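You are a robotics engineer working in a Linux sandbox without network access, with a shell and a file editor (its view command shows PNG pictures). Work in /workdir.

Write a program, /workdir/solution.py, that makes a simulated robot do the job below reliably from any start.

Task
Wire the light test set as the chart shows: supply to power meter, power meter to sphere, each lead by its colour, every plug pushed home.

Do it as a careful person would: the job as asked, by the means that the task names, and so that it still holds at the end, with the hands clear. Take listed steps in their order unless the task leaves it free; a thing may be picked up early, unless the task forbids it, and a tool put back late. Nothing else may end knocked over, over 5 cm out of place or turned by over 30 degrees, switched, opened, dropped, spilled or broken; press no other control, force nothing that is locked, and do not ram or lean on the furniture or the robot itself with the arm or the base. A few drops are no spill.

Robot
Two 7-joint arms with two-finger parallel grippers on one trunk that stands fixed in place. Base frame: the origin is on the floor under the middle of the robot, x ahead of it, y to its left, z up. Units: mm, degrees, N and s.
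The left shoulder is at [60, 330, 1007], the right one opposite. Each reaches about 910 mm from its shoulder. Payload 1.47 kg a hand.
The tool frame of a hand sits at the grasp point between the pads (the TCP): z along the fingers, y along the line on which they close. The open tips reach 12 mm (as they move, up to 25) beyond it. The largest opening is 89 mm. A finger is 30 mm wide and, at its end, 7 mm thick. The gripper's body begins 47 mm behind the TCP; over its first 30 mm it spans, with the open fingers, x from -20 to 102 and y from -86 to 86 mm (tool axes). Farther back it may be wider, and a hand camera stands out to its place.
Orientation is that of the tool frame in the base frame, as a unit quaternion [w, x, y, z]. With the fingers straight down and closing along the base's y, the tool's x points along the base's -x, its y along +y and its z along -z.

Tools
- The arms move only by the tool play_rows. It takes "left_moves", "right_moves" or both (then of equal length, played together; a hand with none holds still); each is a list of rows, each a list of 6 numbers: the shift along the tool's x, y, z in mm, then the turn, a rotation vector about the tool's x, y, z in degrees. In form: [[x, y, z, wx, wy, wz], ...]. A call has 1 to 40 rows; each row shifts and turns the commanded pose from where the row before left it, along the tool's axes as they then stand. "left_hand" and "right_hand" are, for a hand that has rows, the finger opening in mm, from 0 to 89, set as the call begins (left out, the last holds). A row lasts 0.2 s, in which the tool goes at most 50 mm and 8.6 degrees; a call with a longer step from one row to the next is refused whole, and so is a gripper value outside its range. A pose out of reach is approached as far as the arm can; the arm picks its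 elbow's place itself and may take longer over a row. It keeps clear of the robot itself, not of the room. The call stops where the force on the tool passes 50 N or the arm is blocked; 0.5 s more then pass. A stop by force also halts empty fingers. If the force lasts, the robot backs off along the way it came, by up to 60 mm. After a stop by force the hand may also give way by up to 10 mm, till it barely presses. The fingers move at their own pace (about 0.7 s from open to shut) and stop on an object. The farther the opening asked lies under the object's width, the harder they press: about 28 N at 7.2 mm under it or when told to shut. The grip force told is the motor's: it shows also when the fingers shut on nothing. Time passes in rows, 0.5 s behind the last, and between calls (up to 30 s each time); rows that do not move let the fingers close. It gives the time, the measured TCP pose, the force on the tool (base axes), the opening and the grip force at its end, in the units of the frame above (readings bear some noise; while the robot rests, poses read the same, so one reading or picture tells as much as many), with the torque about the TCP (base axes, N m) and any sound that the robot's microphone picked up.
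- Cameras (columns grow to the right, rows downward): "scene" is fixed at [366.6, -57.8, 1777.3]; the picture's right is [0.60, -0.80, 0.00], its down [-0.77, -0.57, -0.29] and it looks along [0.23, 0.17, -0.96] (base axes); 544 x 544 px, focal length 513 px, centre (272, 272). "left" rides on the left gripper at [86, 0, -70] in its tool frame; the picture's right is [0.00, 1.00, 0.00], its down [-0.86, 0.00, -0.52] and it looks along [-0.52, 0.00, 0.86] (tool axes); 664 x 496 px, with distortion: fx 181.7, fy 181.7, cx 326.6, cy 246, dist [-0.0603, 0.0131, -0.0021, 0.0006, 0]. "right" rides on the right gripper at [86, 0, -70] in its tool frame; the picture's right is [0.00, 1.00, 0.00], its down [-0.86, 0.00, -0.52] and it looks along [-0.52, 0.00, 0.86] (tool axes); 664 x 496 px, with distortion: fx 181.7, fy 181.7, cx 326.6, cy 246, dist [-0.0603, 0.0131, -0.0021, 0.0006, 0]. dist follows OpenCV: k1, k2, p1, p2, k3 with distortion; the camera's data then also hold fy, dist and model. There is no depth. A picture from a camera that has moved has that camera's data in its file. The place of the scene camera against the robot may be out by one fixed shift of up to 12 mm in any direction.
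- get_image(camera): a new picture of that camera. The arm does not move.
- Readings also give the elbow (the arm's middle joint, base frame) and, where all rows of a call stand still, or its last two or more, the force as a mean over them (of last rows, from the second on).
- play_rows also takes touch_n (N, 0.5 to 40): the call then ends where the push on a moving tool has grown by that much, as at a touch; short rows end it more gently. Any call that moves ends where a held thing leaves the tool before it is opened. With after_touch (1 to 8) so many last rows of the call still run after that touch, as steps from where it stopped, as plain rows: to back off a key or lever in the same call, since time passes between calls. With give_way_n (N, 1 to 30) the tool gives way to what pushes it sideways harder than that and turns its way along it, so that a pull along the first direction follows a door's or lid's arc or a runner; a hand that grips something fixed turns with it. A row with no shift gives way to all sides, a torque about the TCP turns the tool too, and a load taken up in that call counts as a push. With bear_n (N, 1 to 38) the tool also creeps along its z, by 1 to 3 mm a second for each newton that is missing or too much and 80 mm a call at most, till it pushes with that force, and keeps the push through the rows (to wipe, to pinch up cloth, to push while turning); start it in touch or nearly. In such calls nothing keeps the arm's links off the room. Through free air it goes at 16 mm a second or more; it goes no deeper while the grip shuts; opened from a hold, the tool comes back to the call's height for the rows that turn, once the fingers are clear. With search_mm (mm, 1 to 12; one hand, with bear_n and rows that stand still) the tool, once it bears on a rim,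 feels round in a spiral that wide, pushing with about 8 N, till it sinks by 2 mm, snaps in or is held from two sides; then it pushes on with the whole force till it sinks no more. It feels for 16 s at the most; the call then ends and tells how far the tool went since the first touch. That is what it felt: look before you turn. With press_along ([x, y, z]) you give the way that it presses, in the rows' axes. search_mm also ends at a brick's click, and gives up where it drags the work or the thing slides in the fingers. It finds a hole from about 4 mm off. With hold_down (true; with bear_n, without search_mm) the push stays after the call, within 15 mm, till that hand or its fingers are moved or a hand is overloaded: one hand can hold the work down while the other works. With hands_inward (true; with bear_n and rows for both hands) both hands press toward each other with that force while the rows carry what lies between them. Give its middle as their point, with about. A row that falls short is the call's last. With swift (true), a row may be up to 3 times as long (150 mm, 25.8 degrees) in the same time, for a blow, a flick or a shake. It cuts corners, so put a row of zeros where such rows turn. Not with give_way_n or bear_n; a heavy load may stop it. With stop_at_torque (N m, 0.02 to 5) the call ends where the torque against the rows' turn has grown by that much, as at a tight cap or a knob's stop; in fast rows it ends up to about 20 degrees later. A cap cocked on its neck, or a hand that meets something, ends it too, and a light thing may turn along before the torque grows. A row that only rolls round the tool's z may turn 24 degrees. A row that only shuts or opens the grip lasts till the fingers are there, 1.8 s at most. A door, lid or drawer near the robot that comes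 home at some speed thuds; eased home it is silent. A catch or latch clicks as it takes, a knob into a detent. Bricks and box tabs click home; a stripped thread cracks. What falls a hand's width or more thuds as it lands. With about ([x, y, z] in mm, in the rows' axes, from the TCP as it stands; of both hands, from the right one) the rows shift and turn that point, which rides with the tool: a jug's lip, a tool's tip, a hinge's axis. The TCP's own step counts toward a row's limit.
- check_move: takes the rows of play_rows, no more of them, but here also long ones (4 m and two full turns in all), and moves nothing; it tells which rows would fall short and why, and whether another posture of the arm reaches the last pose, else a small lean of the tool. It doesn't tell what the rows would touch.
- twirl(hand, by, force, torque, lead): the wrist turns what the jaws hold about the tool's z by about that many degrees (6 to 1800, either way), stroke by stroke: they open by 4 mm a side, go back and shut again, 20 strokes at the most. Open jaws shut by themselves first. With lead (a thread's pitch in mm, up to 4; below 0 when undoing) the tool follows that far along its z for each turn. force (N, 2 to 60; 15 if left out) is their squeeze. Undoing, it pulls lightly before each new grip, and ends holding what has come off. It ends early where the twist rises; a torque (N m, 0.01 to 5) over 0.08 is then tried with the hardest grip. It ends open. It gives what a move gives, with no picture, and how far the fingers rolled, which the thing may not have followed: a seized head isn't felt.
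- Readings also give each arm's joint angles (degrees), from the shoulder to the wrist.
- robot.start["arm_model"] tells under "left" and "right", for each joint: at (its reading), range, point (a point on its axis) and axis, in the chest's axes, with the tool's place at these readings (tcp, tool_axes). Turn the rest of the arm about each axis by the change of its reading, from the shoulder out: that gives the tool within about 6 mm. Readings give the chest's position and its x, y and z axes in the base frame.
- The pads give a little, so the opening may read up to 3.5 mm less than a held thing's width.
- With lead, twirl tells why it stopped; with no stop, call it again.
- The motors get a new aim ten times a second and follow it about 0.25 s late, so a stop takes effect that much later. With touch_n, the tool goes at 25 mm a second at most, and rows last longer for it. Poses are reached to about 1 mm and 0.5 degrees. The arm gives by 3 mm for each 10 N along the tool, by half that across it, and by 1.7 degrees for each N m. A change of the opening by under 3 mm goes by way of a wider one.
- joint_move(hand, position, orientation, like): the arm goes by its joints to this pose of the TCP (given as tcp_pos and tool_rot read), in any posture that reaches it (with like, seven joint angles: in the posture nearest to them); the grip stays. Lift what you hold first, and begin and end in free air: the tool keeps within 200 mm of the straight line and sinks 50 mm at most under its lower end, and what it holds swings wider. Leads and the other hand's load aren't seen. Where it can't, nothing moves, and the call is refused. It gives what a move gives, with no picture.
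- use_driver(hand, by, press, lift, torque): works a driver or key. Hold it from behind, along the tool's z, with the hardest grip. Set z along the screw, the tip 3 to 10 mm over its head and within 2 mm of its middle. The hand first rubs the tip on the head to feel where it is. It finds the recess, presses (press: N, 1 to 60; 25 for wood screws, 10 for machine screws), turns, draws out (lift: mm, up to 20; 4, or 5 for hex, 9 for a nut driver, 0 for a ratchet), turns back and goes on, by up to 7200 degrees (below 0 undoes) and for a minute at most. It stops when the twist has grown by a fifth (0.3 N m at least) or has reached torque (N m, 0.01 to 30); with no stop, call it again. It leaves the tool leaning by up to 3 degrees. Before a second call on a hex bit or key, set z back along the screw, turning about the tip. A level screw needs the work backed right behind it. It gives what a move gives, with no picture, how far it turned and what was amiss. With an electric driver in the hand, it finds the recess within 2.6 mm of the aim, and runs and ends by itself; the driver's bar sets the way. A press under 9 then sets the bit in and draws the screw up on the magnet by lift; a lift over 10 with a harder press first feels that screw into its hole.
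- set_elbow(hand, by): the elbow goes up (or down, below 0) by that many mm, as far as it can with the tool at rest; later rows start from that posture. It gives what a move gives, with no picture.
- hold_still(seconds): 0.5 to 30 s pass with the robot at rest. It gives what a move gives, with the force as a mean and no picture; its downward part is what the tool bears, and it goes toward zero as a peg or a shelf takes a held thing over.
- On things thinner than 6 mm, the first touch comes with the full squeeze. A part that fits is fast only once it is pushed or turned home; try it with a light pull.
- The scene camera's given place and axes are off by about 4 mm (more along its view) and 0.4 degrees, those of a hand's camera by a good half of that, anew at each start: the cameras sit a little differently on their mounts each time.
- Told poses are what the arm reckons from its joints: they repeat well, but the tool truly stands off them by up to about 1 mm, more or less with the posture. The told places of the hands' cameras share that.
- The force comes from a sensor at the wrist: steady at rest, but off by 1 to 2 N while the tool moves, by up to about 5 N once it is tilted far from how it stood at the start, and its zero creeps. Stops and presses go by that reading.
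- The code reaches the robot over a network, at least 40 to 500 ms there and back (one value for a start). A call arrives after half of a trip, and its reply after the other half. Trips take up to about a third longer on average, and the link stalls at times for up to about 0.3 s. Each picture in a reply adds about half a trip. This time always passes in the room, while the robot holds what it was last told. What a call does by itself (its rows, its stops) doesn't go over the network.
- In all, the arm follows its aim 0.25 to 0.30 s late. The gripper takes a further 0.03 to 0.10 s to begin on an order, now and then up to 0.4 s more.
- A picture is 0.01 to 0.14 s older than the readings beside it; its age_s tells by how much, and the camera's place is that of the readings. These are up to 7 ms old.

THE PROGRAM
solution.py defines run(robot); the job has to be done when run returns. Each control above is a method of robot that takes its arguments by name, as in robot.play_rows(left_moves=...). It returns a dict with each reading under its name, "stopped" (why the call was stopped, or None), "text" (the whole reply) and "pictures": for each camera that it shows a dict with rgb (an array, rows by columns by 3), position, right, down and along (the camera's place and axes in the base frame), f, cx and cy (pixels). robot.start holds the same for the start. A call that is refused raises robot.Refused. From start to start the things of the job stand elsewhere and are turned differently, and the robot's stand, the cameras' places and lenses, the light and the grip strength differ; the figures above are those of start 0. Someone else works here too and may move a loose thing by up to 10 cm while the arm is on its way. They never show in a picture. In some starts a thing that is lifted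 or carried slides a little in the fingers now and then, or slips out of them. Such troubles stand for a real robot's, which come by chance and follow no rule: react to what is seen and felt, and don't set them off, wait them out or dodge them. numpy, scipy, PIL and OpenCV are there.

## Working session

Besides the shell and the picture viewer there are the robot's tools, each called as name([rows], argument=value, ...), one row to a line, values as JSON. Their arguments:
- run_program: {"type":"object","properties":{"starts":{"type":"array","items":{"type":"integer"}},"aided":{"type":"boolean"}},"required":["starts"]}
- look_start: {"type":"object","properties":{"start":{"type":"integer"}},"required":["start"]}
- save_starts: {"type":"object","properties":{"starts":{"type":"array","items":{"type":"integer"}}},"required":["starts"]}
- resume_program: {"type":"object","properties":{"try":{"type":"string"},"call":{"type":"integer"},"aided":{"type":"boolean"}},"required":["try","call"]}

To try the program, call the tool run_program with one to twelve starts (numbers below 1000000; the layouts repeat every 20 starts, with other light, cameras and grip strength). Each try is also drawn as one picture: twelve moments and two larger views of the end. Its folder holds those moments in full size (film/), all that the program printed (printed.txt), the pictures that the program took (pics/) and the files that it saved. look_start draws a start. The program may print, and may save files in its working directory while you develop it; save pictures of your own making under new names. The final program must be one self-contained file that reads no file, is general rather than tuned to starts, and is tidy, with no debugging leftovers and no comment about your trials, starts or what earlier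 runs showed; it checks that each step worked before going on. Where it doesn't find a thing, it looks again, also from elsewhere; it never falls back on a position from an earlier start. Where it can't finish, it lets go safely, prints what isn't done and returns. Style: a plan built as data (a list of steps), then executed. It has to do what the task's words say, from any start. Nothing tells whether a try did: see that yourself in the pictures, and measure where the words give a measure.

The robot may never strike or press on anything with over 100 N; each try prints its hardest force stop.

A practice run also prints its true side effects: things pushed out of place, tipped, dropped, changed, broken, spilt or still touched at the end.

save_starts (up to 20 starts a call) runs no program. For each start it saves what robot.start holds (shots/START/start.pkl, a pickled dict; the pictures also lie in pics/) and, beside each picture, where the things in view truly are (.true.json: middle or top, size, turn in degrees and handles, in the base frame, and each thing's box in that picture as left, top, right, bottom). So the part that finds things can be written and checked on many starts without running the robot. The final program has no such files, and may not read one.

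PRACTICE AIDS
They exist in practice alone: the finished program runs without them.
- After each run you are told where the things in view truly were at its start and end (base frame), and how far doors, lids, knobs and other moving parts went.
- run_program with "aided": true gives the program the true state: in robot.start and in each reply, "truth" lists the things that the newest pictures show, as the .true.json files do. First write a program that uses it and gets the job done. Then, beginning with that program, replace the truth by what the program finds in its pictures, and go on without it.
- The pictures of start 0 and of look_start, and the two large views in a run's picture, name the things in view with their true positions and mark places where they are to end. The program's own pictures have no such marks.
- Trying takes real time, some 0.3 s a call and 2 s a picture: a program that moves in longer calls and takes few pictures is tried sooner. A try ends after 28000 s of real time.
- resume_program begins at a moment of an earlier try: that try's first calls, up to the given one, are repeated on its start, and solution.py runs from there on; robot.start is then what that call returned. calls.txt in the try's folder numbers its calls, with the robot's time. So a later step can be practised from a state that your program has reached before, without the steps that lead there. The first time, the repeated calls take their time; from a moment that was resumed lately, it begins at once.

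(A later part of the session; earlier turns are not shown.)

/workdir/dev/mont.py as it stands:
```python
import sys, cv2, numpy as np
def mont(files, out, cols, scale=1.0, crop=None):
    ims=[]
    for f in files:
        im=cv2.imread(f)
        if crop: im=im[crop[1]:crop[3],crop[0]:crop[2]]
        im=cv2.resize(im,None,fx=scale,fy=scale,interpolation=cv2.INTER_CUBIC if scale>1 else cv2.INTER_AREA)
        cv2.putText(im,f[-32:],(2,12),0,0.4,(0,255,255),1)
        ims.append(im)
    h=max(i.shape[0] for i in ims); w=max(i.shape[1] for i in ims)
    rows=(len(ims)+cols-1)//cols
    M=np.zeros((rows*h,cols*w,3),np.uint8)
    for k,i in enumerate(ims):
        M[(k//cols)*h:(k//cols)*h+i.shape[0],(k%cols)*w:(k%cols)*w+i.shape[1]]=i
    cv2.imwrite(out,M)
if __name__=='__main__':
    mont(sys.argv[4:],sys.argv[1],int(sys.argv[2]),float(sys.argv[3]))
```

View /workdir/dev/z1.png

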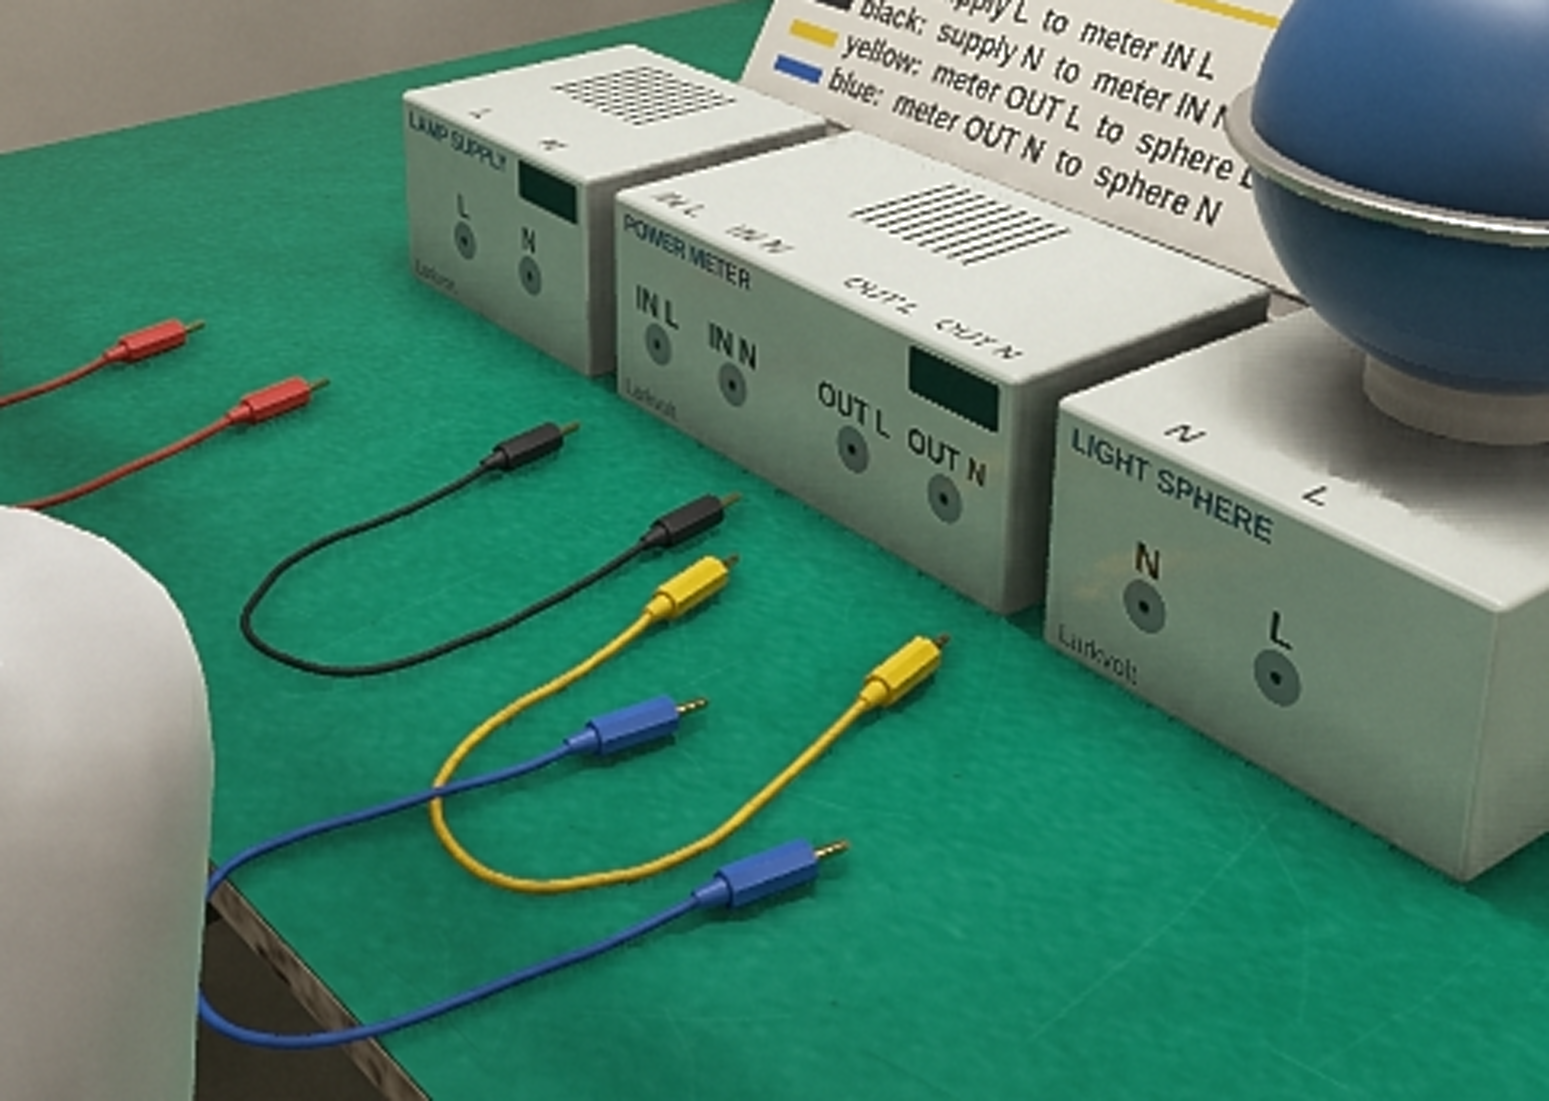

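View /workdir/dev/m4.png

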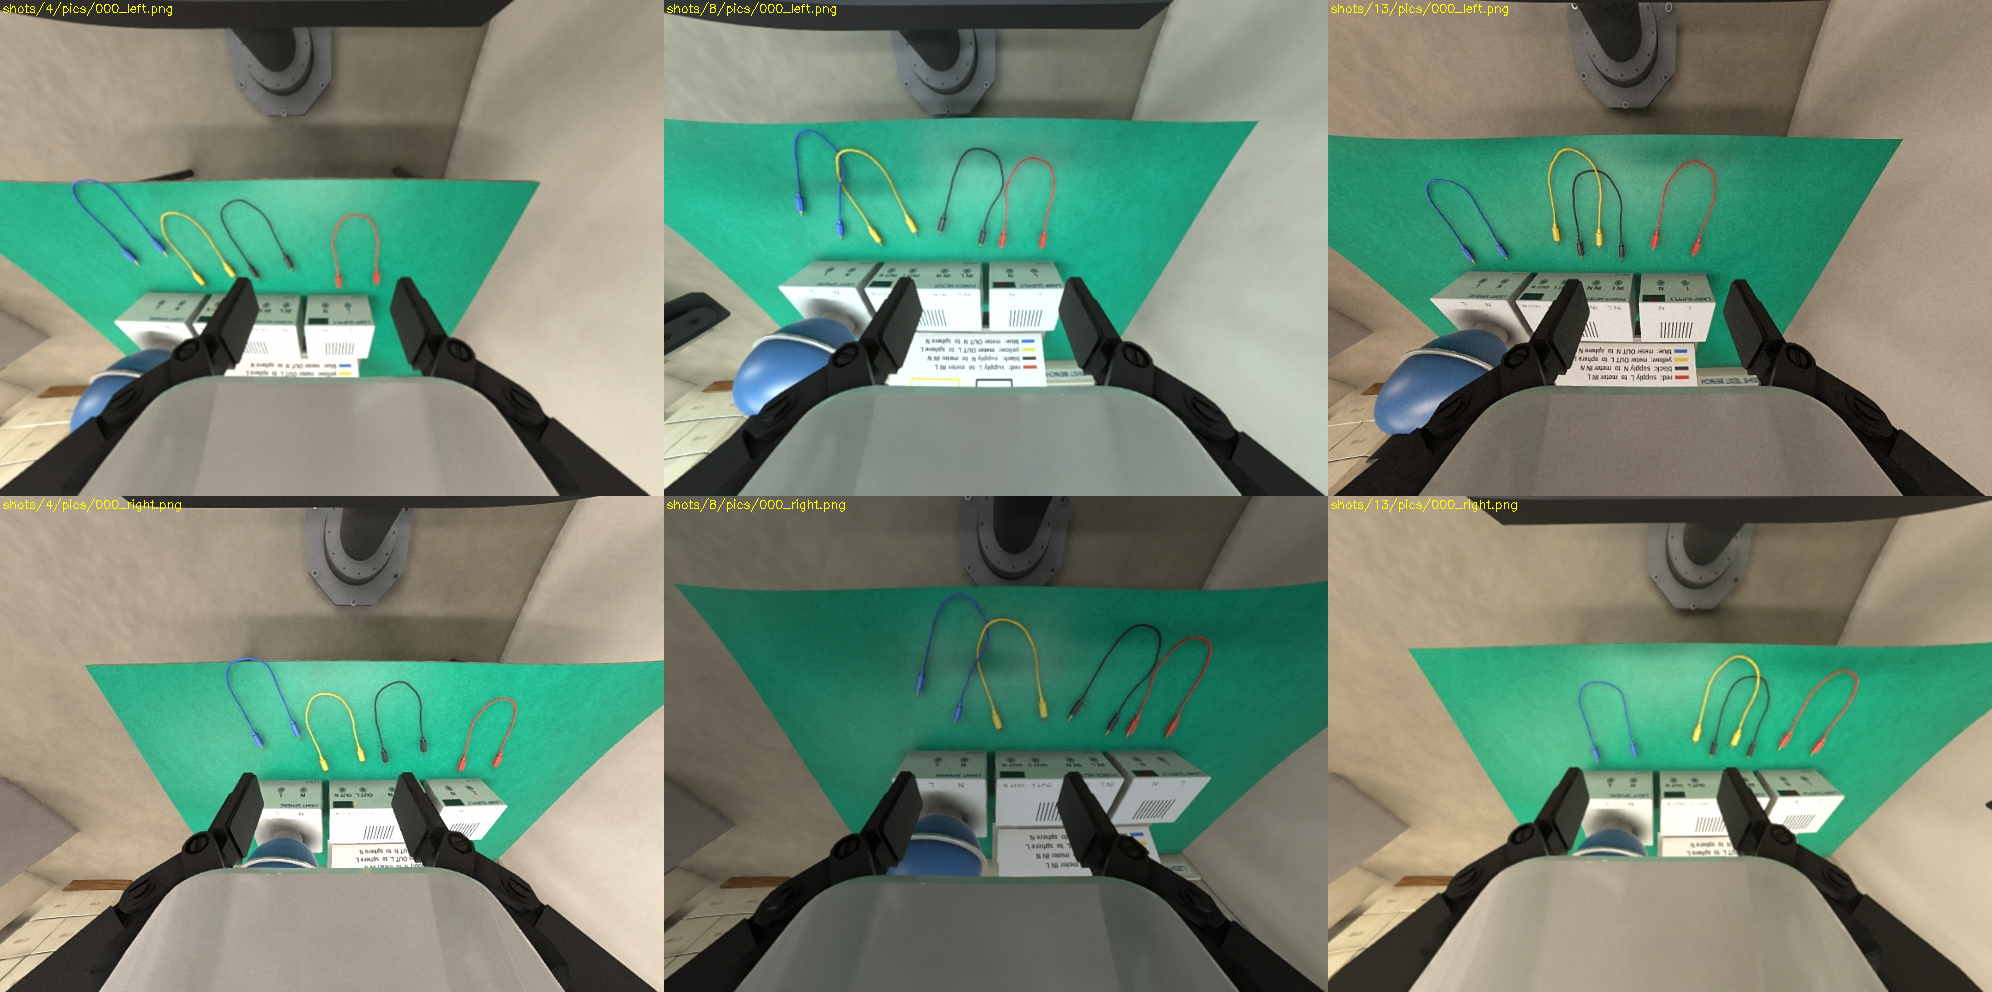

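```bash
cd /workdir; cat > dev/geo.py <<'E'
import numpy as np, cv2, json, pickle
def project(c,P):
    P=np.asarray(P,float); d=P-np.asarray(c['position'])
    z=d@np.asarray(c['along']); z=np.where(z>1e-6,z,np.nan)
    x=d@np.asarray(c['right'])/z; y=d@np.asarray(c['down'])/z
    if c.get('dist') is not None:
        k1,k2,p1,p2,k3=c['dist']; r2=x*x+y*y; g=1+k1*r2+k2*r2*r2+k3*r2**3
        x,y=x*g+2*p1*x*y+p2*(r2+2*x*x), y*g+p1*(r2+2*y*y)+2*p2*x*y
    return np.stack([c['cx']+c['f']*x,c['cy']+c.get('fy',c['f'])*y],-1)
def ray(c,uv):
    uv=np.asarray(uv,float)
    xd=(uv[...,0]-c['cx'])/c['f']; yd=(uv[...,1]-c['cy'])/c.get('fy',c['f'])
    x,y=xd.copy(),yd.copy()
    if c.get('dist') is not None:
        k1,k2,p1,p2,k3=c['dist']
        for _ in range(30):
            r2=x*x+y*y; g=1+k1*r2+k2*r2*r2+k3*r2**3
            x,y=(xd-2*p1*x*y-p2*(r2+2*x*x))/g,(yd-p1*(r2+2*y*y)-2*p2*x*y)/g
    d=x[...,None]*np.asarray(c['right'])+y[...,None]*np.asarray(c['down'])+np.asarray(c['along'])
    return d/np.linalg.norm(d,axis=-1,keepdims=True)
def onz(c,uv,z):
    d=ray(c,uv); p=np.asarray(c['position']); return p+d*((z-p[2])/d[...,2])[...,None]
def onplane(c,uv,o,n):
    d=ray(c,uv); p=np.asarray(c['position']); return p+d*(((o-p)@n)/(d@n))[...,None]
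def rect(c,o,u,v,w,h,s=1.0,img=None):
    j,i=np.meshgrid(np.arange(w),np.arange(h))
    P=np.asarray(o,float)+j[...,None]*s*np.asarray(u,float)+i[...,None]*s*np.asarray(v,float)
    uv=np.nan_to_num(project(c,P),nan=-10).astype(np.float32)
    return cv2.remap(c['rgb'] if img is None else img,uv[...,0],uv[...,1],cv2.INTER_CUBIC)
def load(png):
    c=json.load(open(png[:-4]+'.json')); c['rgb']=cv2.imread(png)[...,::-1].copy(); return c
def start(i): return pickle.load(open(f'/workdir/shots/{i}/start.pkl','rb'))
def save(f,rgb): cv2.imwrite(f,np.ascontiguousarray(rgb[...,::-1]))
E
cd dev; python3 - <<'E'
from geo import *
np.set_printoptions(precision=1,suppress=True)
c=start(9)['pictures']['scene']
def px(x,y): return np.array([(x+.5)/3.2-.5+60,(y+.5)/3.2-.5+200])
b=[px(410,281),px(592,375),px(617,395),px(1003,615),px(1046,640),px(1465,880)]
B=onz(c,np.array(b),740); print(B)
u=B[5]-B[0]; u/=np.linalg.norm(u); n=np.cross(u,[0,0,1]); print(u*100)
for p in [(404,95),(587,183),(617,196),(1012,384),(1060,400),(1503,610),(465,240),(530,275),(658,344),(732,385),(852,449),(945,499),(1144,606),(1277,678)]:
    P=onplane(c,px(*p),B[0],n); print(p,P,(P-B[0])@u)
ims=[]
for i in range(20):
    c=start(i)['pictures']['scene']
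    im=rect(c,[900,450,740],[0,-1,0],[-1,0,0],475,250,2.0)
    for x in range(500,900,100): cv2.line(im,(0,(900-x)//2),(475,(900-x)//2),(255,255,0),1)
    cv2.line(im,(225,0),(225,250),(255,255,0),1)
    cv2.putText(im,str(i),(2,22),0,0.8,(255,0,255),2)
    ims.append(im)
save('m1.png',np.vstack([np.hstack(ims[k*4:k*4+4]) for k in range(5)]))
E
```

```text
[[ 576.4  374.6  740. ]
 [ 584.   216.   740. ]
 [ 580.2  189.9  740. ]
 [ 581.4  -69.1  740. ]
 [ 581.3  -92.7  740. ]
 [ 581.6 -281.7  740. ]]
[   0.8 -100.     0. ]
(404, 95) [576.4 372.  845.7] 2.543661371681263
(587, 183) [577.7 208.7 843.4] 165.8425068016289
(617, 196) [577.9 185.  843.8] 189.56074273454487
(1012, 384) [579.9 -68.2 840.9] 442.78806373768276
(1060, 400) [580.1 -92.8 843.4] 467.41557093671906
(1503, 610) [ 581.6 -281.   841.1] 655.5693124089544
(465, 240) [576.8 317.6 781.2] 56.92992358923746
(530, 275) [577.3 258.6 780.8] 115.96593180793433
(658, 344) [578.1 154.2 779.9] 220.390214407598
(732, 385) [578.6 100.  778.9] 274.5799197774977
(852, 449) [579.2  20.3 778.6] 354.2919159165492
(945, 499) [579.7 -35.5 778.2] 410.0425100248689
(1144, 606) [ 580.5 -140.1  777.4] 514.7116000176318
(1277, 678) [ 581.  -200.9  776.8] 575.4524594236391
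```

View /workdir/dev/m1.png

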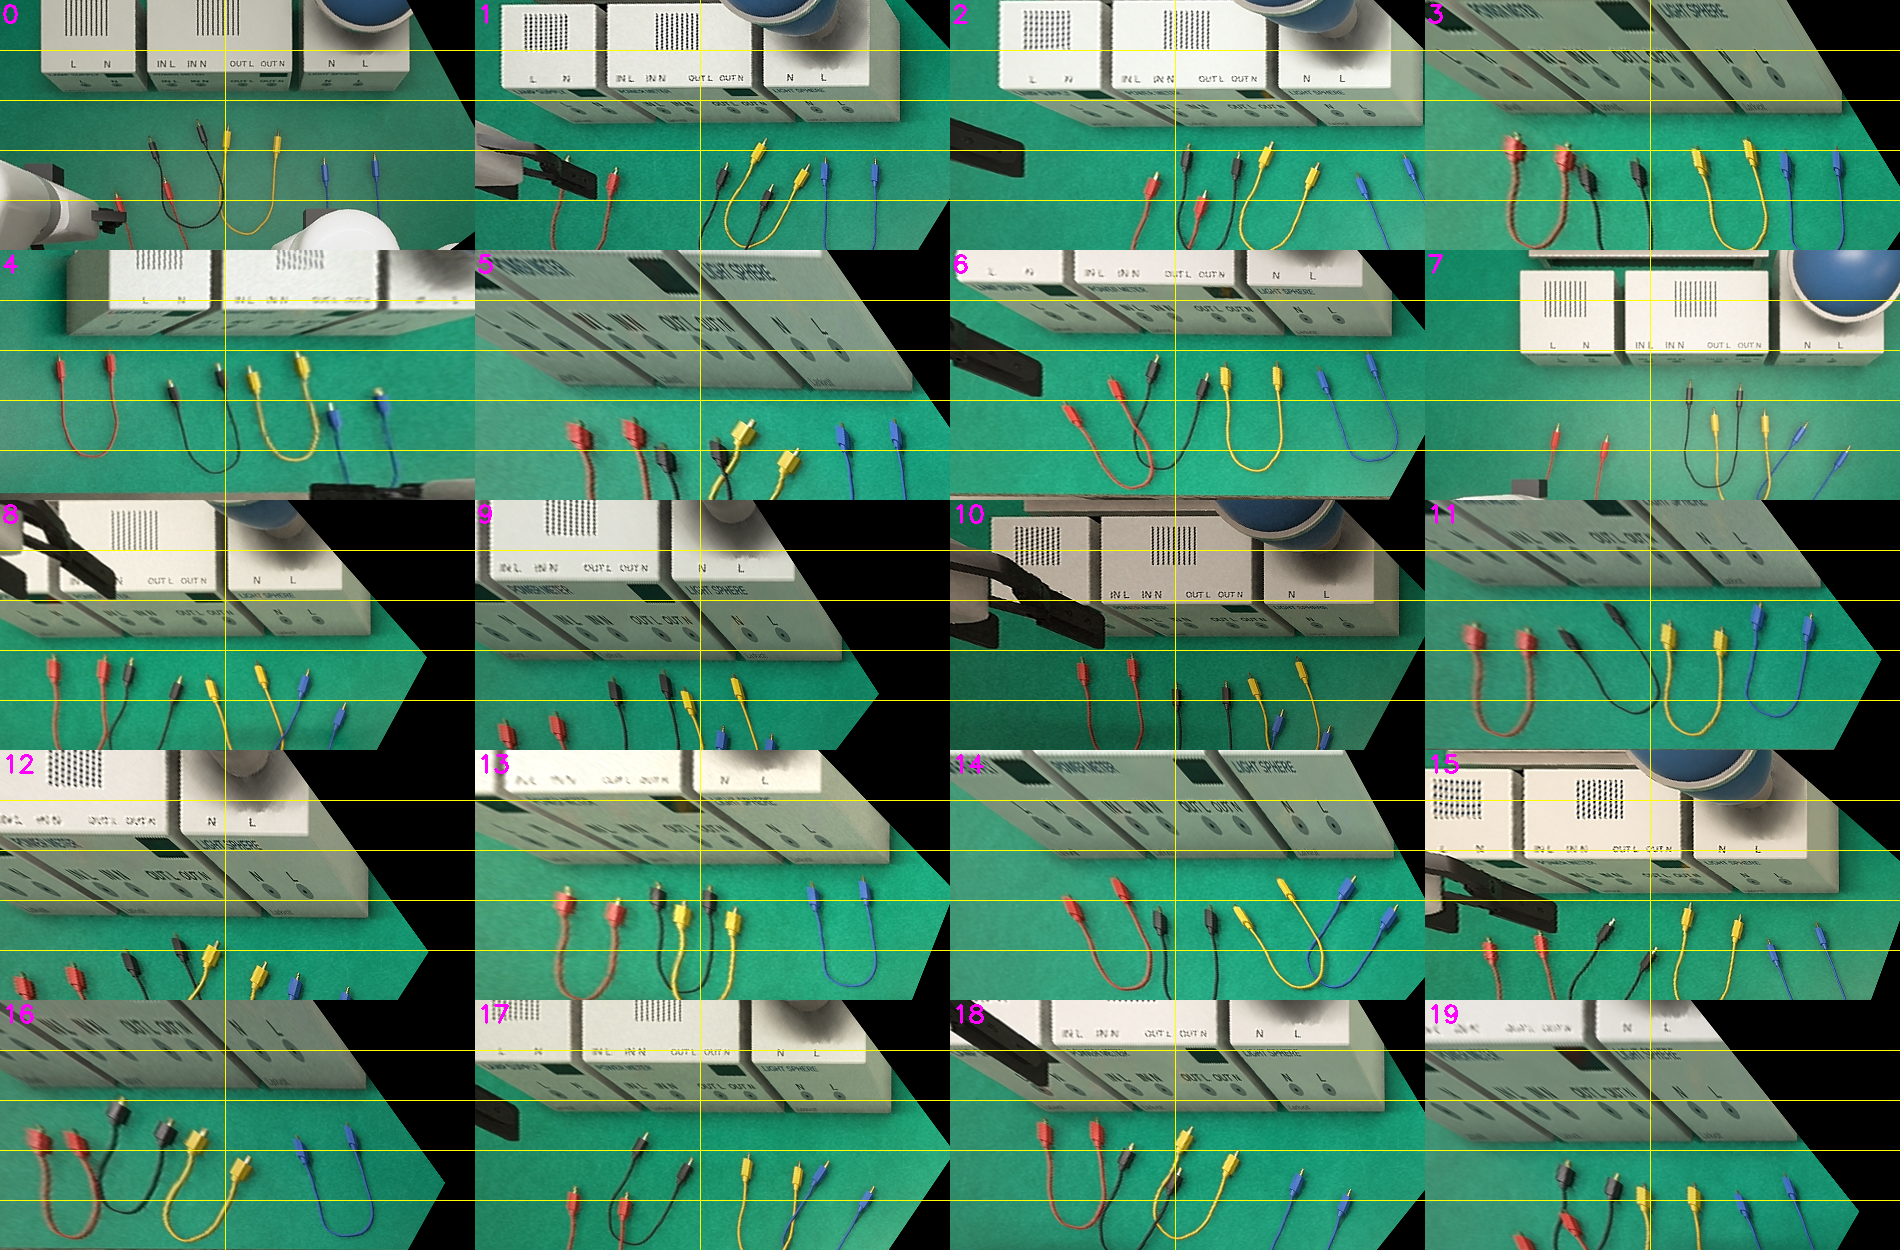

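```bash
cd /workdir; cat > dev/explib.py <<'E'
import numpy as np, cv2, pickle, time
from scipy.spatial.transform import Rotation as Rot
np.set_printoptions(precision=2,suppress=True,linewidth=200)
def tool(yaw,tilt):
    return (Rot.from_euler('z',yaw,degrees=True)*Rot.from_euler('y',-tilt,degrees=True)).as_matrix()@np.diag([-1.,1,-1])
class Bot:
    def __init__(s,robot):
        s.r=robot; s.last=robot.start; s.cmd={}; s.n=0
        for h in ('left','right'): s.cmd[h]=s.pose(h)
    def pose(s,h):
        q=s.last[h+'_tool_rot']
        return np.array(s.last[h+'_tcp_pos'],float),Rot.from_quat([*q[1:],q[0]]).as_matrix()
    def rows(s,h,p,R,step=40,ang=8):
        p0,R0=s.cmd[h]; rv=Rot.from_matrix(R0.T@R).as_rotvec()
        n=max(1,int(np.ceil(max(np.linalg.norm(p-p0)/step,np.degrees(np.linalg.norm(rv))/ang))))
        return [[*((R0@Rot.from_rotvec(rv*k/n).as_matrix()).T@(p-p0)/n),*np.degrees(rv/n)] for k in range(n)]
    def go(s,h,p,R=None,w=None,step=40,still=0,**kw):
        p=np.array(p,float); R=s.cmd[h][1] if R is None else R
        rows=[[float(v) for v in r] for r in s.rows(h,p,R,step)]+[[0]*6]*still
        a={h+'_moves':rows}
        if w is not None: a[h+'_hand']=w
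        t=time.time()
        s.last=s.r.play_rows(**a,**kw)
        P,Q=s.pose(h)
        print('go',h,p,'->',P,'err',P-p,np.degrees(Rot.from_matrix(Q@R.T).as_rotvec()),'F',s.last[h+'_contact_force'],'T',s.last[h+'_ft_torque'],'w',s.last[h+'_gripper_width'],s.last[h+'_finger_force'],'stop',s.last['stopped'],'pics',list(s.last.get('pictures',{})),'t',s.last['time_s'],'J',s.last[h+'_joint angles'])
        s.cmd[h]=(P,Q) if s.last['stopped'] else (p,R)
        return s.last
    def pic(s,c):
        r=s.r.get_image(camera=c); return r['pictures'][c]
E
cat dev/explib.py > solution.py; cat >> solution.py <<'E'
def run(robot):
    b=Bot(robot)
    print(robot.start.keys())
    T=[t for t in robot.start['truth'] if t['name']=='red plug'] if isinstance(robot.start['truth'],list) else robot.start['truth']
    print(T)
    r=b.go('left',[560,230,900],tool(0,15)); print(r['text']); print(r.keys())
    b.pic('left')
    b.go('left',[640,230,850],tool(0,15),w=30)
    r=robot.get_image(camera='left'); print(r['text']); print(r.keys())
    c=np.array([660,236,747.]); yaw=7
    R=tool(yaw,15)
    ax=np.array([np.cos(np.radians(yaw)),np.sin(np.radians(yaw)),0])
    tcp=c-5*ax-R[:,2]*23+[0,0,1]
    b.go('left',tcp+[0,0,30],R,still=2)
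    b.pic('left')
    Rs=Rot.from_euler('z',90,degrees=True).as_matrix()@tool(0,20)
    b.go('right',[600,-60,1000],tool(45,10))
    b.go('right',[600,60,880],Rs)
    b.pic('right')
    b.go('left',tcp+[0,0,-10],R,step=3,touch_n=3)
    b.pic('left'); b.pic('right')
    p,_=b.pose('left')
    b.go('left',p+[0,0,3],R)
    b.go('left',p+[0,0,3],R,w=0,still=3)
    b.pic('left'); b.pic('right')
    b.go('left',p+[0,0,40],tool(0,15),still=2)
    b.pic('left'); b.pic('right'); b.pic('scene')
E
```

```text
(no output)
```

run_program(starts=[4], aided=true)

```text
start 4: the program ran to its end; ended at 17 s after 20 calls; force stops 0; side effects: lab lead red b is still touched; picture: runs/002_start4/film.png
truly, at the start (base frame, mm): red lead middle [541.0, 271.0, 742.0]; red plug middle [648.0, 335.0, 747.0], turned -83.0 degrees; red plug middle [660.0, 236.0, 747.0], turned -83.0 degrees; black lead middle [507.0, 25.0, 742.0]; black plug middle [599.0, 109.0, 747.0], turned -71.0 degrees; black plug middle [631.0, 15.0, 747.0], turned -71.0 degrees; yellow lead middle [532.0, -130.0, 742.0]; yellow plug middle [626.0, -48.0, 747.0], turned -72.0 degrees; yellow plug middle [656.0, -143.0, 747.0], turned -72.0 degrees; blue lead middle [458.0, -292.0, 742.0]; blue plug middle [551.0, -210.0, 747.0], turned -73.0 degrees; blue plug middle [581.0, -305.0, 747.0], turned -73.0 degrees
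truly, at the end (base frame, mm): red lead middle [542.0, 273.0, 753.0]; red plug middle [648.0, 335.0, 747.0], turned -83.0 degrees; red plug middle [660.0, 234.0, 784.0], turned -90.0 degrees; black lead middle [507.0, 25.0, 742.0]; black plug middle [599.0, 109.0, 747.0], turned -71.0 degrees; black plug middle [631.0, 15.0, 747.0], turned -71.0 degrees; yellow lead middle [532.0, -130.0, 742.0]; yellow plug middle [626.0, -48.0, 747.0], turned -72.0 degrees; yellow plug middle [656.0, -143.0, 747.0], turned -72.0 degrees; wiring chart middle [1019.0, 90.0, 943.0], turned -90.0 degrees
chest axes: [[1.0, 0.0001, -0.0001], [-0.0001, 1.0, 0.0002], [0.0001, -0.0002, 1.0]]
dict_keys(['stopped', 'text', 'time_s', 'left_tcp_pos', 'left_tool_rot', 'left_contact_force', 'left_ft_torque', 'left_gripper_width', 'left_finger_force', 'left_joint angles', 'left_elbow', 'right_tcp_pos', 'right_tool_rot', 'right_contact_force', 'right_ft_torque', 'right_gripper_width', 'right_finger_force', 'right_joint angles', 'right_elbow', "left joints allow a turn about the tool's z of", 'chest position', 'chest axes', 'truth', 'pictures'])
go left [640. 230. 850.] -> [640.1 230.  850.6] err [0.1 0.  0.6] [ 0.13  0.07 -0.1 ] F [0.4, 0.1, 0.7] T [-0.02, 0.06, -0.01] w 29.5 0.2 stop None pics [] t 3.1 J [28.6, 22.9, -19.1, 113.6, 8.4, 30.2, -174.9]
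taken
dict_keys(['stopped', 'text', 'taken', 'truth', 'pictures'])
go left [649.13 234.67 800.22] -> [648.6 234.  799.9] err [-0.53 -0.67 -0.32] [0.1  0.16 0.07] F [0.7, 0.2, -0.5] T [-0.01, 0.08, 0.0] w 29.5 0.1 stop None pics [] t 4.6 J [20.8, 29.3, -11.1, 112.4, 1.3, 24.7, -162.4]
go right [ 600.  -60. 1000.] -> [599.6 -59.9 998.5] err [-0.4  0.1 -1.5] [-0.17  0.   -0.06] F [-1.0, 0.1, -0.8] T [0.01, -0.16, -0.01] w 88.8 0.0 stop None pics [] t 7.8 J [150.3, -63.8, -81.7, 86.9, -66.9, 89.3, -164.0]
go right [600.  60. 880.] -> [599.4 -15.2 954.1] err [ -0.6 -75.2  74.1] [ -5.9    2.5  -27.83] F [-0.7, -0.6, -0.2] T [0.08, -0.12, -0.02] w 88.8 0.1 stop None pics [] t 9.1 J [158.3, -87.6, -66.9, 87.3, -88.7, 99.4, -175.5]
go left [649.13 234.67 760.22] -> [649.2 234.7 768. ] err [0.07 0.03 7.78] [0.09 0.27 0.07] F [0.7, 0.3, 0.3] T [-0.04, 0.11, 0.0] w 29.5 0.1 stop stopped in row 13 (left hand): the force on the tool changed by as much as was asked; the commanded pose now lies on the row's line, as far along as the tool got pics [] t 12.4 J [17.6, 33.2, -7.9, 112.2, -1.3, 20.9, -160.4]
go left [649.2 234.7 771. ] -> [649.4 233.9 770.7] err [ 0.2 -0.8 -0.3] [-0.2  -0.44  0.03] F [0.6, 0.0, 0.0] T [0.0, 0.08, 0.0] w 29.5 0.2 stop None pics [] t 13.4 J [17.4, 32.6, -7.7, 112.8, -1.2, 20.0, -160.4]
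go left [649.2 234.7 771. ] -> [649.3 234.1 770.6] err [ 0.1 -0.6 -0.4] [-0.2  -0.44  0.03] F [0.5, 0.0, 0.0] T [0.0, 0.07, 0.0] w 13.5 28.0 stop None pics [] t 15.0 J [17.4, 32.7, -7.7, 112.8, -1.2, 20.0, -160.5]
go left [649.2 234.7 808. ] -> [649.7 234.3 807.4] err [ 0.5 -0.4 -0.6] [-0.23 -0.17 -0.03] F [0.4, 0.1, -0.4] T [-0.01, 0.05, -0.01] w 13.5 27.8 stop None pics [] t 16.4 J [11.1, 27.8, -1.6, 112.9, -3.8, 24.3, -167.0]
```

```bash
cd /workdir; ls runs/002_start4 runs/002_start4/pics runs/002_start4/film; cat runs/002_start4/calls.txt | cut -c1-200; head -c 3500 runs/002_start4/printed.txt | tail -c 2600
```

```text
runs/002_start4:
calls.txt
film
film.png
pics
printed.txt
solution.py

runs/002_start4/film:
00_0s.png
01_0s.png
02_8s.png
03_8s.png
04_8s.png
05_13s.png
06_13s.png
07_17s.png
08_17s.png
09_17s.png
10_17s.png
11_17s.png

runs/002_start4/pics:
000_left.json
000_left.png
000_right.json
000_right.png
000_scene.json
000_scene.png
002_left.json
002_left.png
004_left.json
004_left.png
006_left.json
006_left.png
010_right.json
010_right.png
012_left.json
012_left.png
013_right.json
013_right.png
017_left.json
017_left.png
018_right.json
018_right.png
020_left.json
020_left.png
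021_right.json
021_right.png
022_scene.json
022_scene.png
1 1.8 s play_rows
2 1.9 s get_image
3 3.1 s play_rows
4 3.2 s get_image
5 4.6 s play_rows
6 4.7 s get_image
7 7.8 s play_rows
8 9.1 s play_rows
9 9.2 s get_image
10 12.4 s play_rows
11 12.5 s get_image
12 12.6 s get_image
13 13.4 s play_rows
14 15.0 s play_rows
15 15.1 s get_image
16 15.2 s get_image
17 16.4 s play_rows
18 16.5 s get_image
19 16.6 s get_image
20 16.7 s get_image
4]
time_s: 1.8
left_tcp_pos: [560.0, 230.2, 899.9]
left_tool_rot: [0.128, 0.0, 0.992, 0.0]
left_contact_force: [0.4, -0.1, 0.3]
left_ft_torque: [-0.01, 0.05, -0.01]
left_gripper_width: 88.8
left_finger_force: 0.1
left_joint angles: [75.5, 8.3, -64.0, 129.1, 8.0, 33.1, -173.4]
left_elbow: [122.0, 279.1, 1293.9]
right_tcp_pos: [441.4, -137.3, 1055.6]
right_tool_rot: [-0.001, 0.0, 1.0, 0.0]
right_contact_force: [-0.6, 0.2, -0.1]
right_ft_torque: [-0.04, -0.11, 0.0]
right_gripper_width: 88.8
right_finger_force: 0.1
right_joint angles: [71.8, -13.6, -40.1, 113.0, -8.8, 77.7, -145.6]
right_elbow: [83.0, -369.1, 1301.0]
left joints allow a turn about the tool's z of: [0.0, -360.0]
chest position: [0.2, -0.1, 1007.1]
chest axes: [[1.0, 0.0001, -0.0001], [-0.0001, 1.0, 0.0002], [0.0001, -0.0002, 1.0]]
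dict_keys(['stopped', 'text', 'time_s', 'left_tcp_pos', 'left_tool_rot', 'left_contact_force', 'left_ft_torque', 'left_gripper_width', 'left_finger_force', 'left_joint angles', 'left_elbow', 'right_tcp_pos', 'right_tool_rot', 'right_contact_force', 'right_ft_torque', 'right_gripper_width', 'right_finger_force', 'right_joint angles', 'right_elbow', "left joints allow a turn about the tool's z of", 'chest position', 'chest axes', 'truth', 'pictures'])
go left [640. 230. 850.] -> [640.1 230.  850.6] err [0.1 0.  0.6] [ 0.13  0.07 -0.1 ] F [0.4, 0.1, 0.7] T [-0.02, 0.06, -0.01] w 29.5 0.2 stop None pics [] t 3.1 J [28.6, 22.9, -19.1, 113.6, 8.4, 30.2, -174.9]
taken
dict_keys(['stopped', 'text', 'taken', 'truth', 'pictures'])
go left [649.13 234.67 800.22] -> [648.6 234.  799.9] err [-0.53 -0.67 -0.32] [0.1  0.16 0.07] F [0.7, 0.2, -0.5] T [-0.01, 0.08, 0.0] w 29.5 0.1 stop None pics [] t 4.6 J [20.8, 29.3, -11.1, 112.4, 1.3, 24.7, -162.4]
go right [ 600.  -60. 1000.] -> [599.6 -59.9 998.5] err [-0.4  0.1 -1.5] [-0.17  0.   -0.06] F [-1.0, 0.1, -0.8] T [0.01, -0.16, -0.01] w 88.8 0.0 stop None pics [] t 7.8 J [150.3, -63.8, -81.7, 86.9, -66.9, 89.3, -164.0]
go right [600.  60. 880.] -> [599.4 -15.2 954.1] err [ -0.6 -75.2  74.1] [ -5.9    2.5  -27.83] F [-0.7, -0.6, -0.2] T [0.08, -0.12, -0.02] w 88.8 0.1 stop None pics [] t 9.1 J [158.3, -87.6, -66.9, 87.3, -88.7, 99.4, -175.5]
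go left [649.13 234.67 760.22] -> [649.2 234.7 768. ] err [0.07 0.03 7.78] [0.09 0.27 0.07] F [0.7, 0.3, 0.3] T [-0.04, 0.11, 0.0] w 29.5 0.1 stop stopped in row 13 (left hand): the force on the tool changed by as much as was asked; the commanded pose now lies on the row's line, as far along as the tool got pics [] t 12.4 J [17.6, 33.2, -7.9, 112.2, -1.3, 20.9, -160.4]
go left [649.2 234.7 771. ]
```

View /workdir/runs/002_start4/film.png

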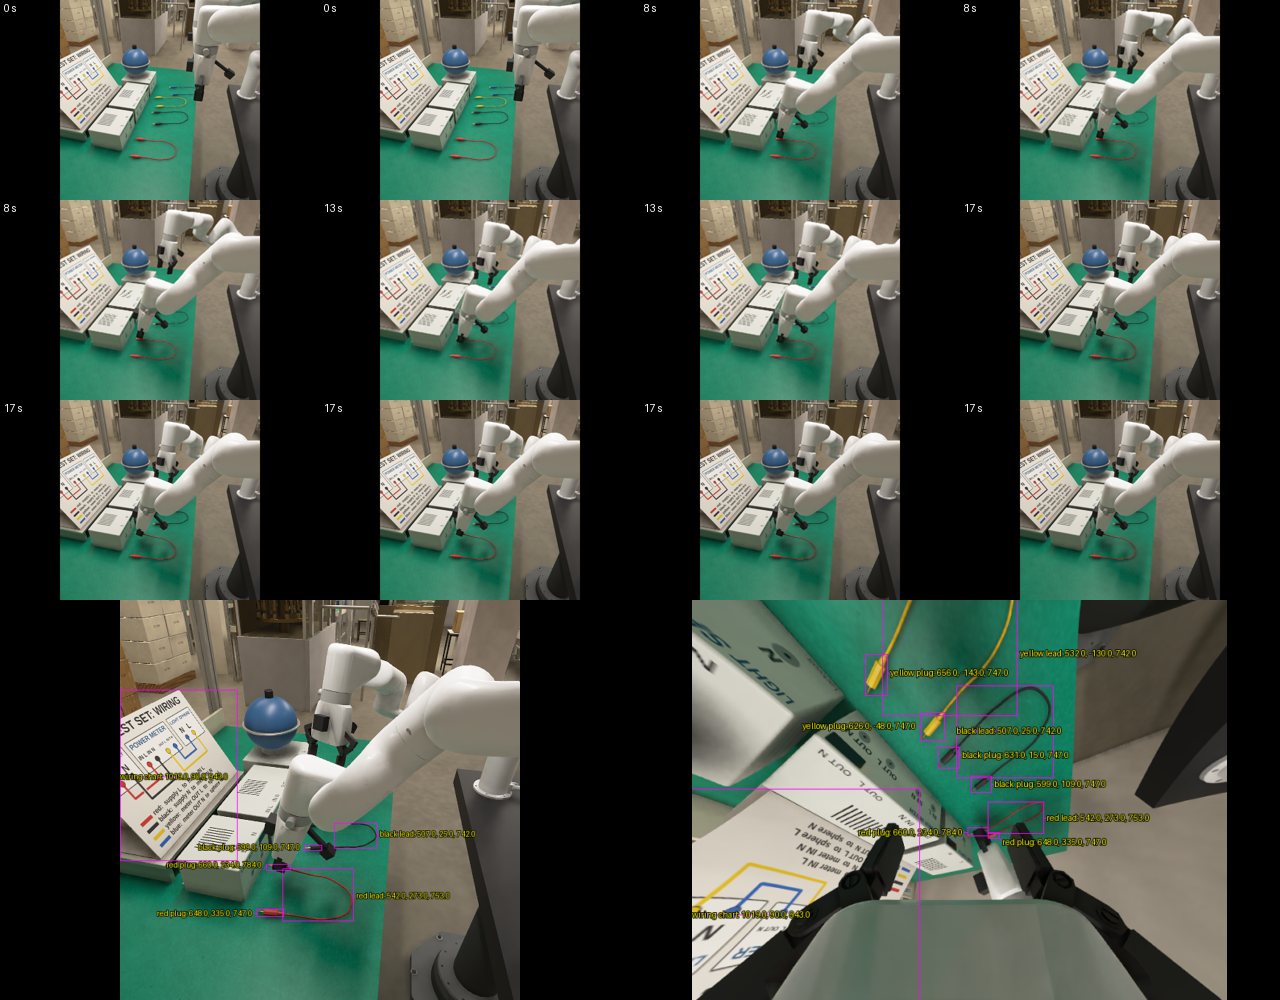

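```bash
cd /workdir; P=runs/002_start4/pics; python3 dev/mont.py dev/m1.png 3 1 $P/002_left.png $P/004_left.png $P/006_left.png $P/012_left.png $P/017_left.png $P/020_left.png; python3 - <<'E'
import cv2,numpy as np
P='runs/002_start4/pics/'
ims=[cv2.resize(cv2.imread(P+f)[150:330,260:400],None,fx=4.5,fy=4.5,interpolation=cv2.INTER_CUBIC)[::-1,::-1] for f in ('012_left.png','017_left.png','020_left.png')]
cv2.imwrite('dev/z1.png',np.hstack(ims))
E
```

```text
(no output)
```

View /workdir/dev/m1.png

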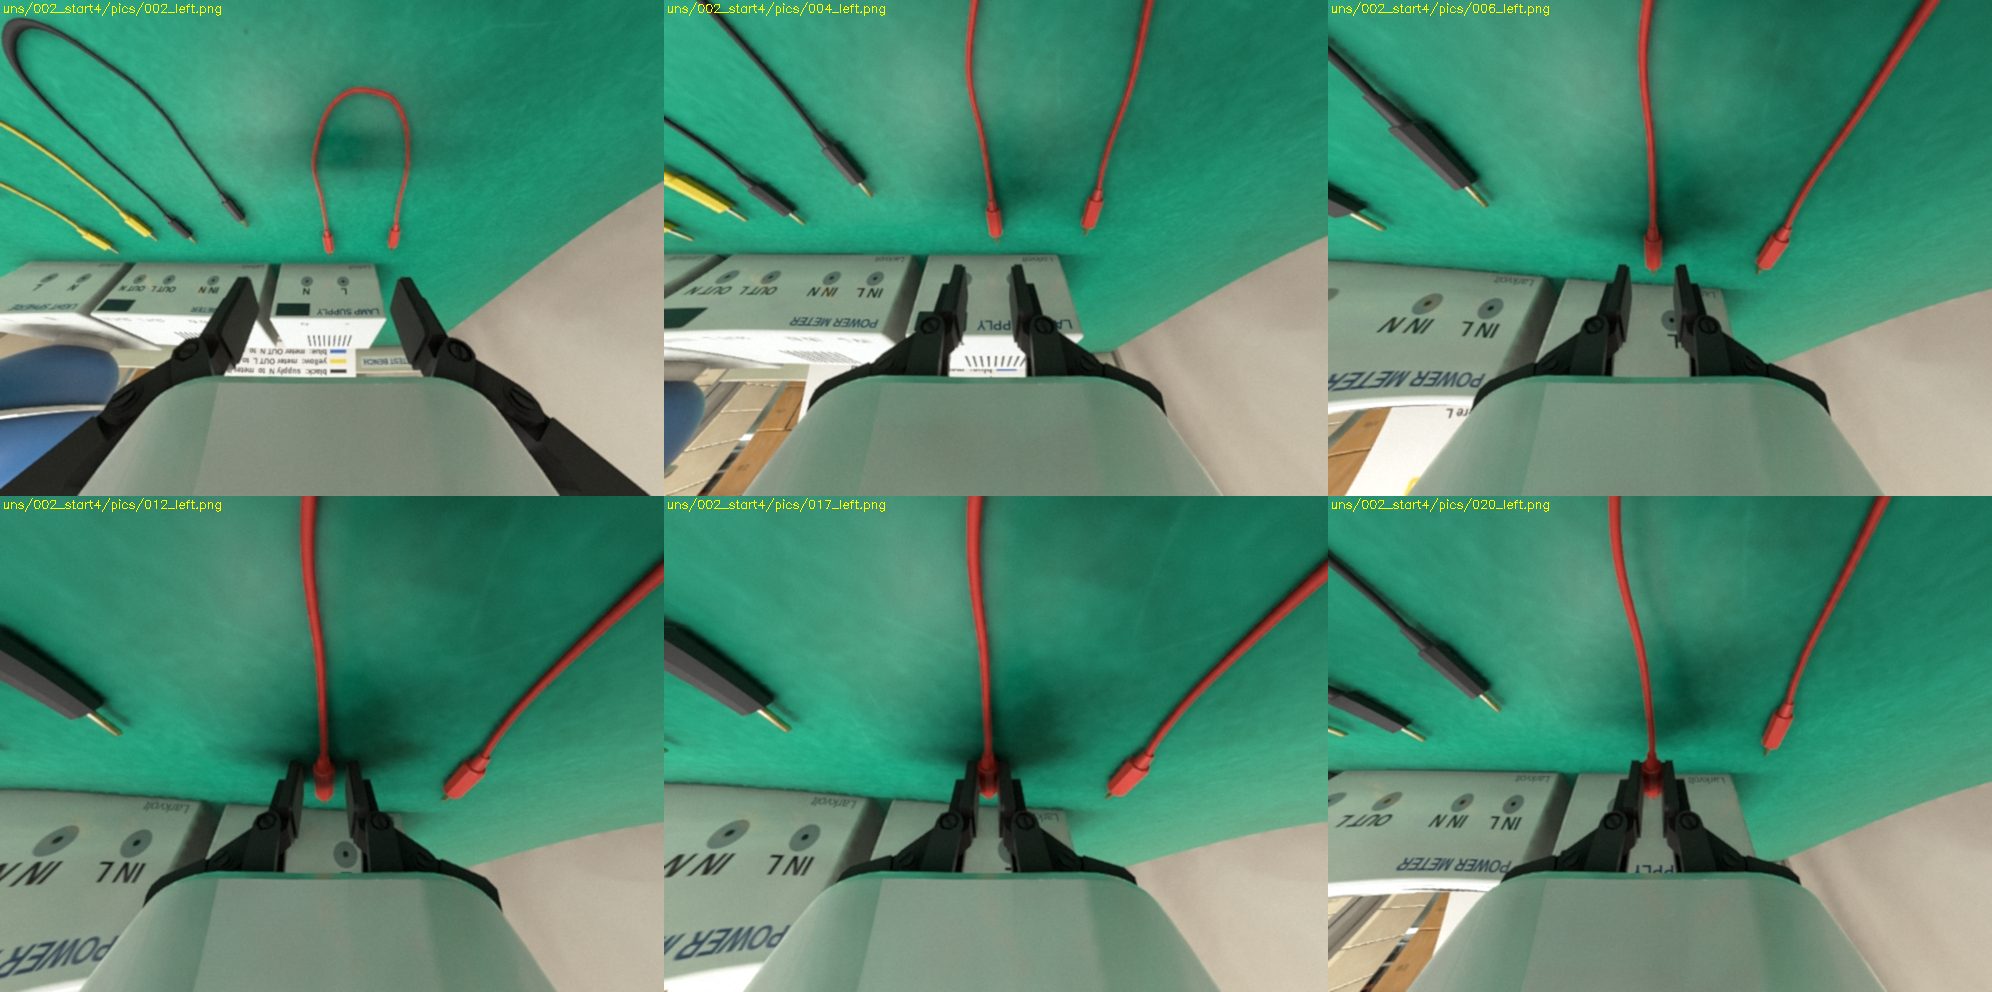

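View /workdir/dev/z1.png

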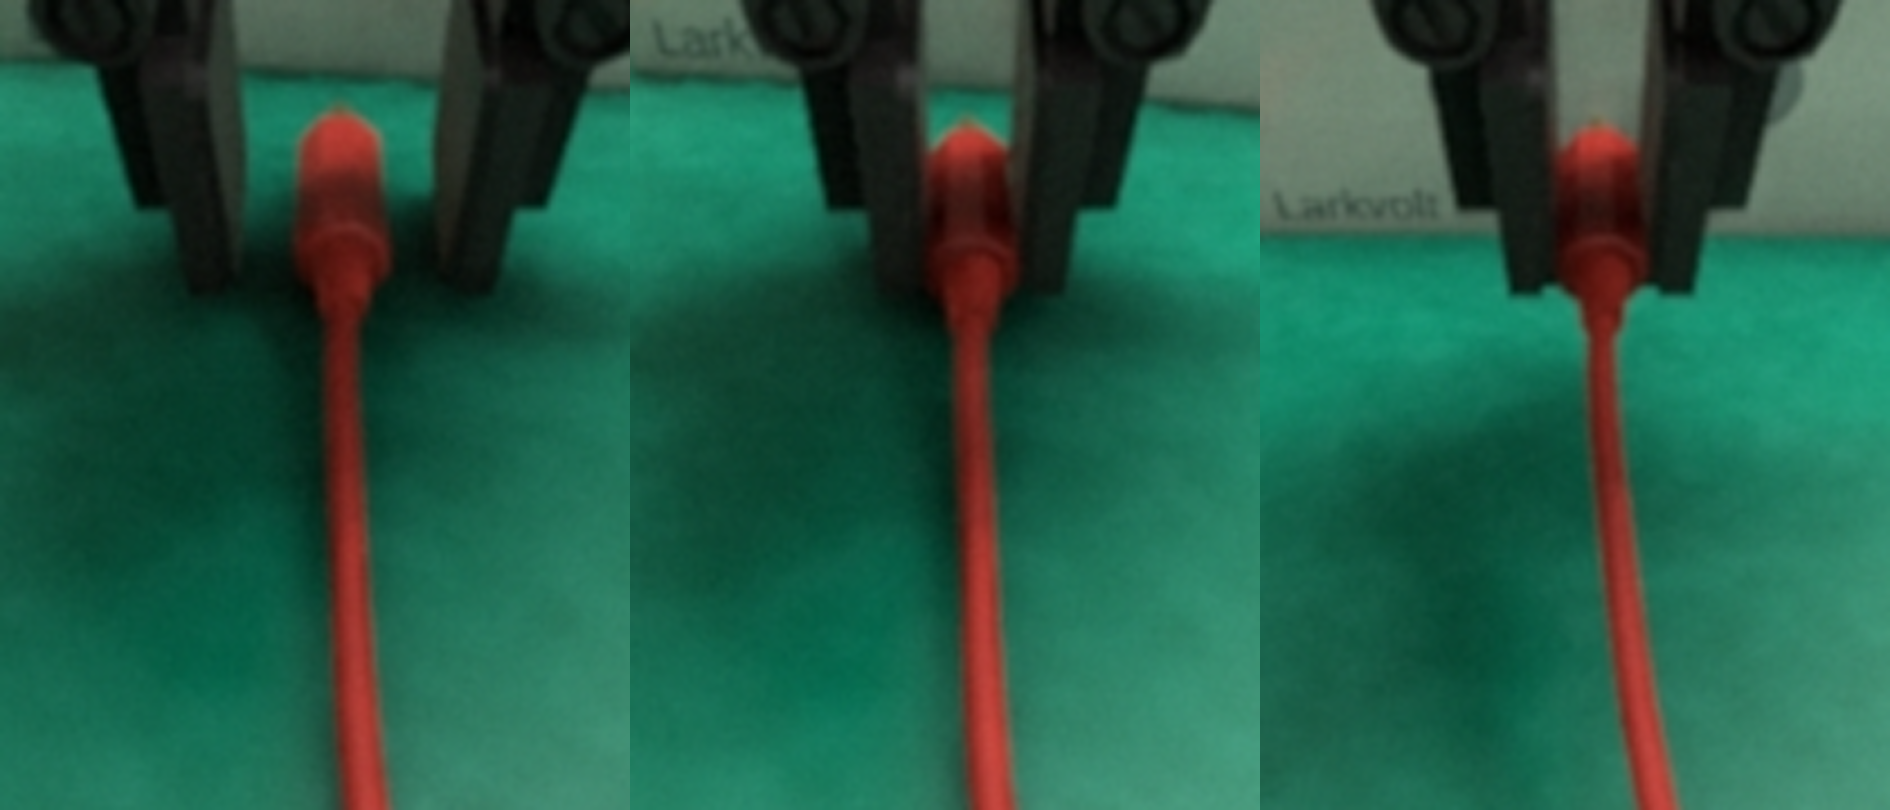

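```bash
cd /workdir/dev; python3 - <<'E'
from geo import *
P='../runs/002_start4/pics/'
ims=[]
for f in ('002_left','004_left','012_left','020_left'):
    c=load(P+f+'.png')
    ims.append(rect(c,[735,400,860],[0,-1,0],[0,0,-1],1400,260,0.5))
c=load(P+'012_left.png')
a=rect(c,[700,180,747],[0,-1,0],[-1,0,0],700,560,0.25)
c=load(P+'006_left.png')
b=rect(c,[700,380,747],[0,-1,0],[-1,0,0],700,560,0.25)
save('m1.png',np.vstack(ims+[np.hstack([a,b])]))
E
```

```text
(no output)
```

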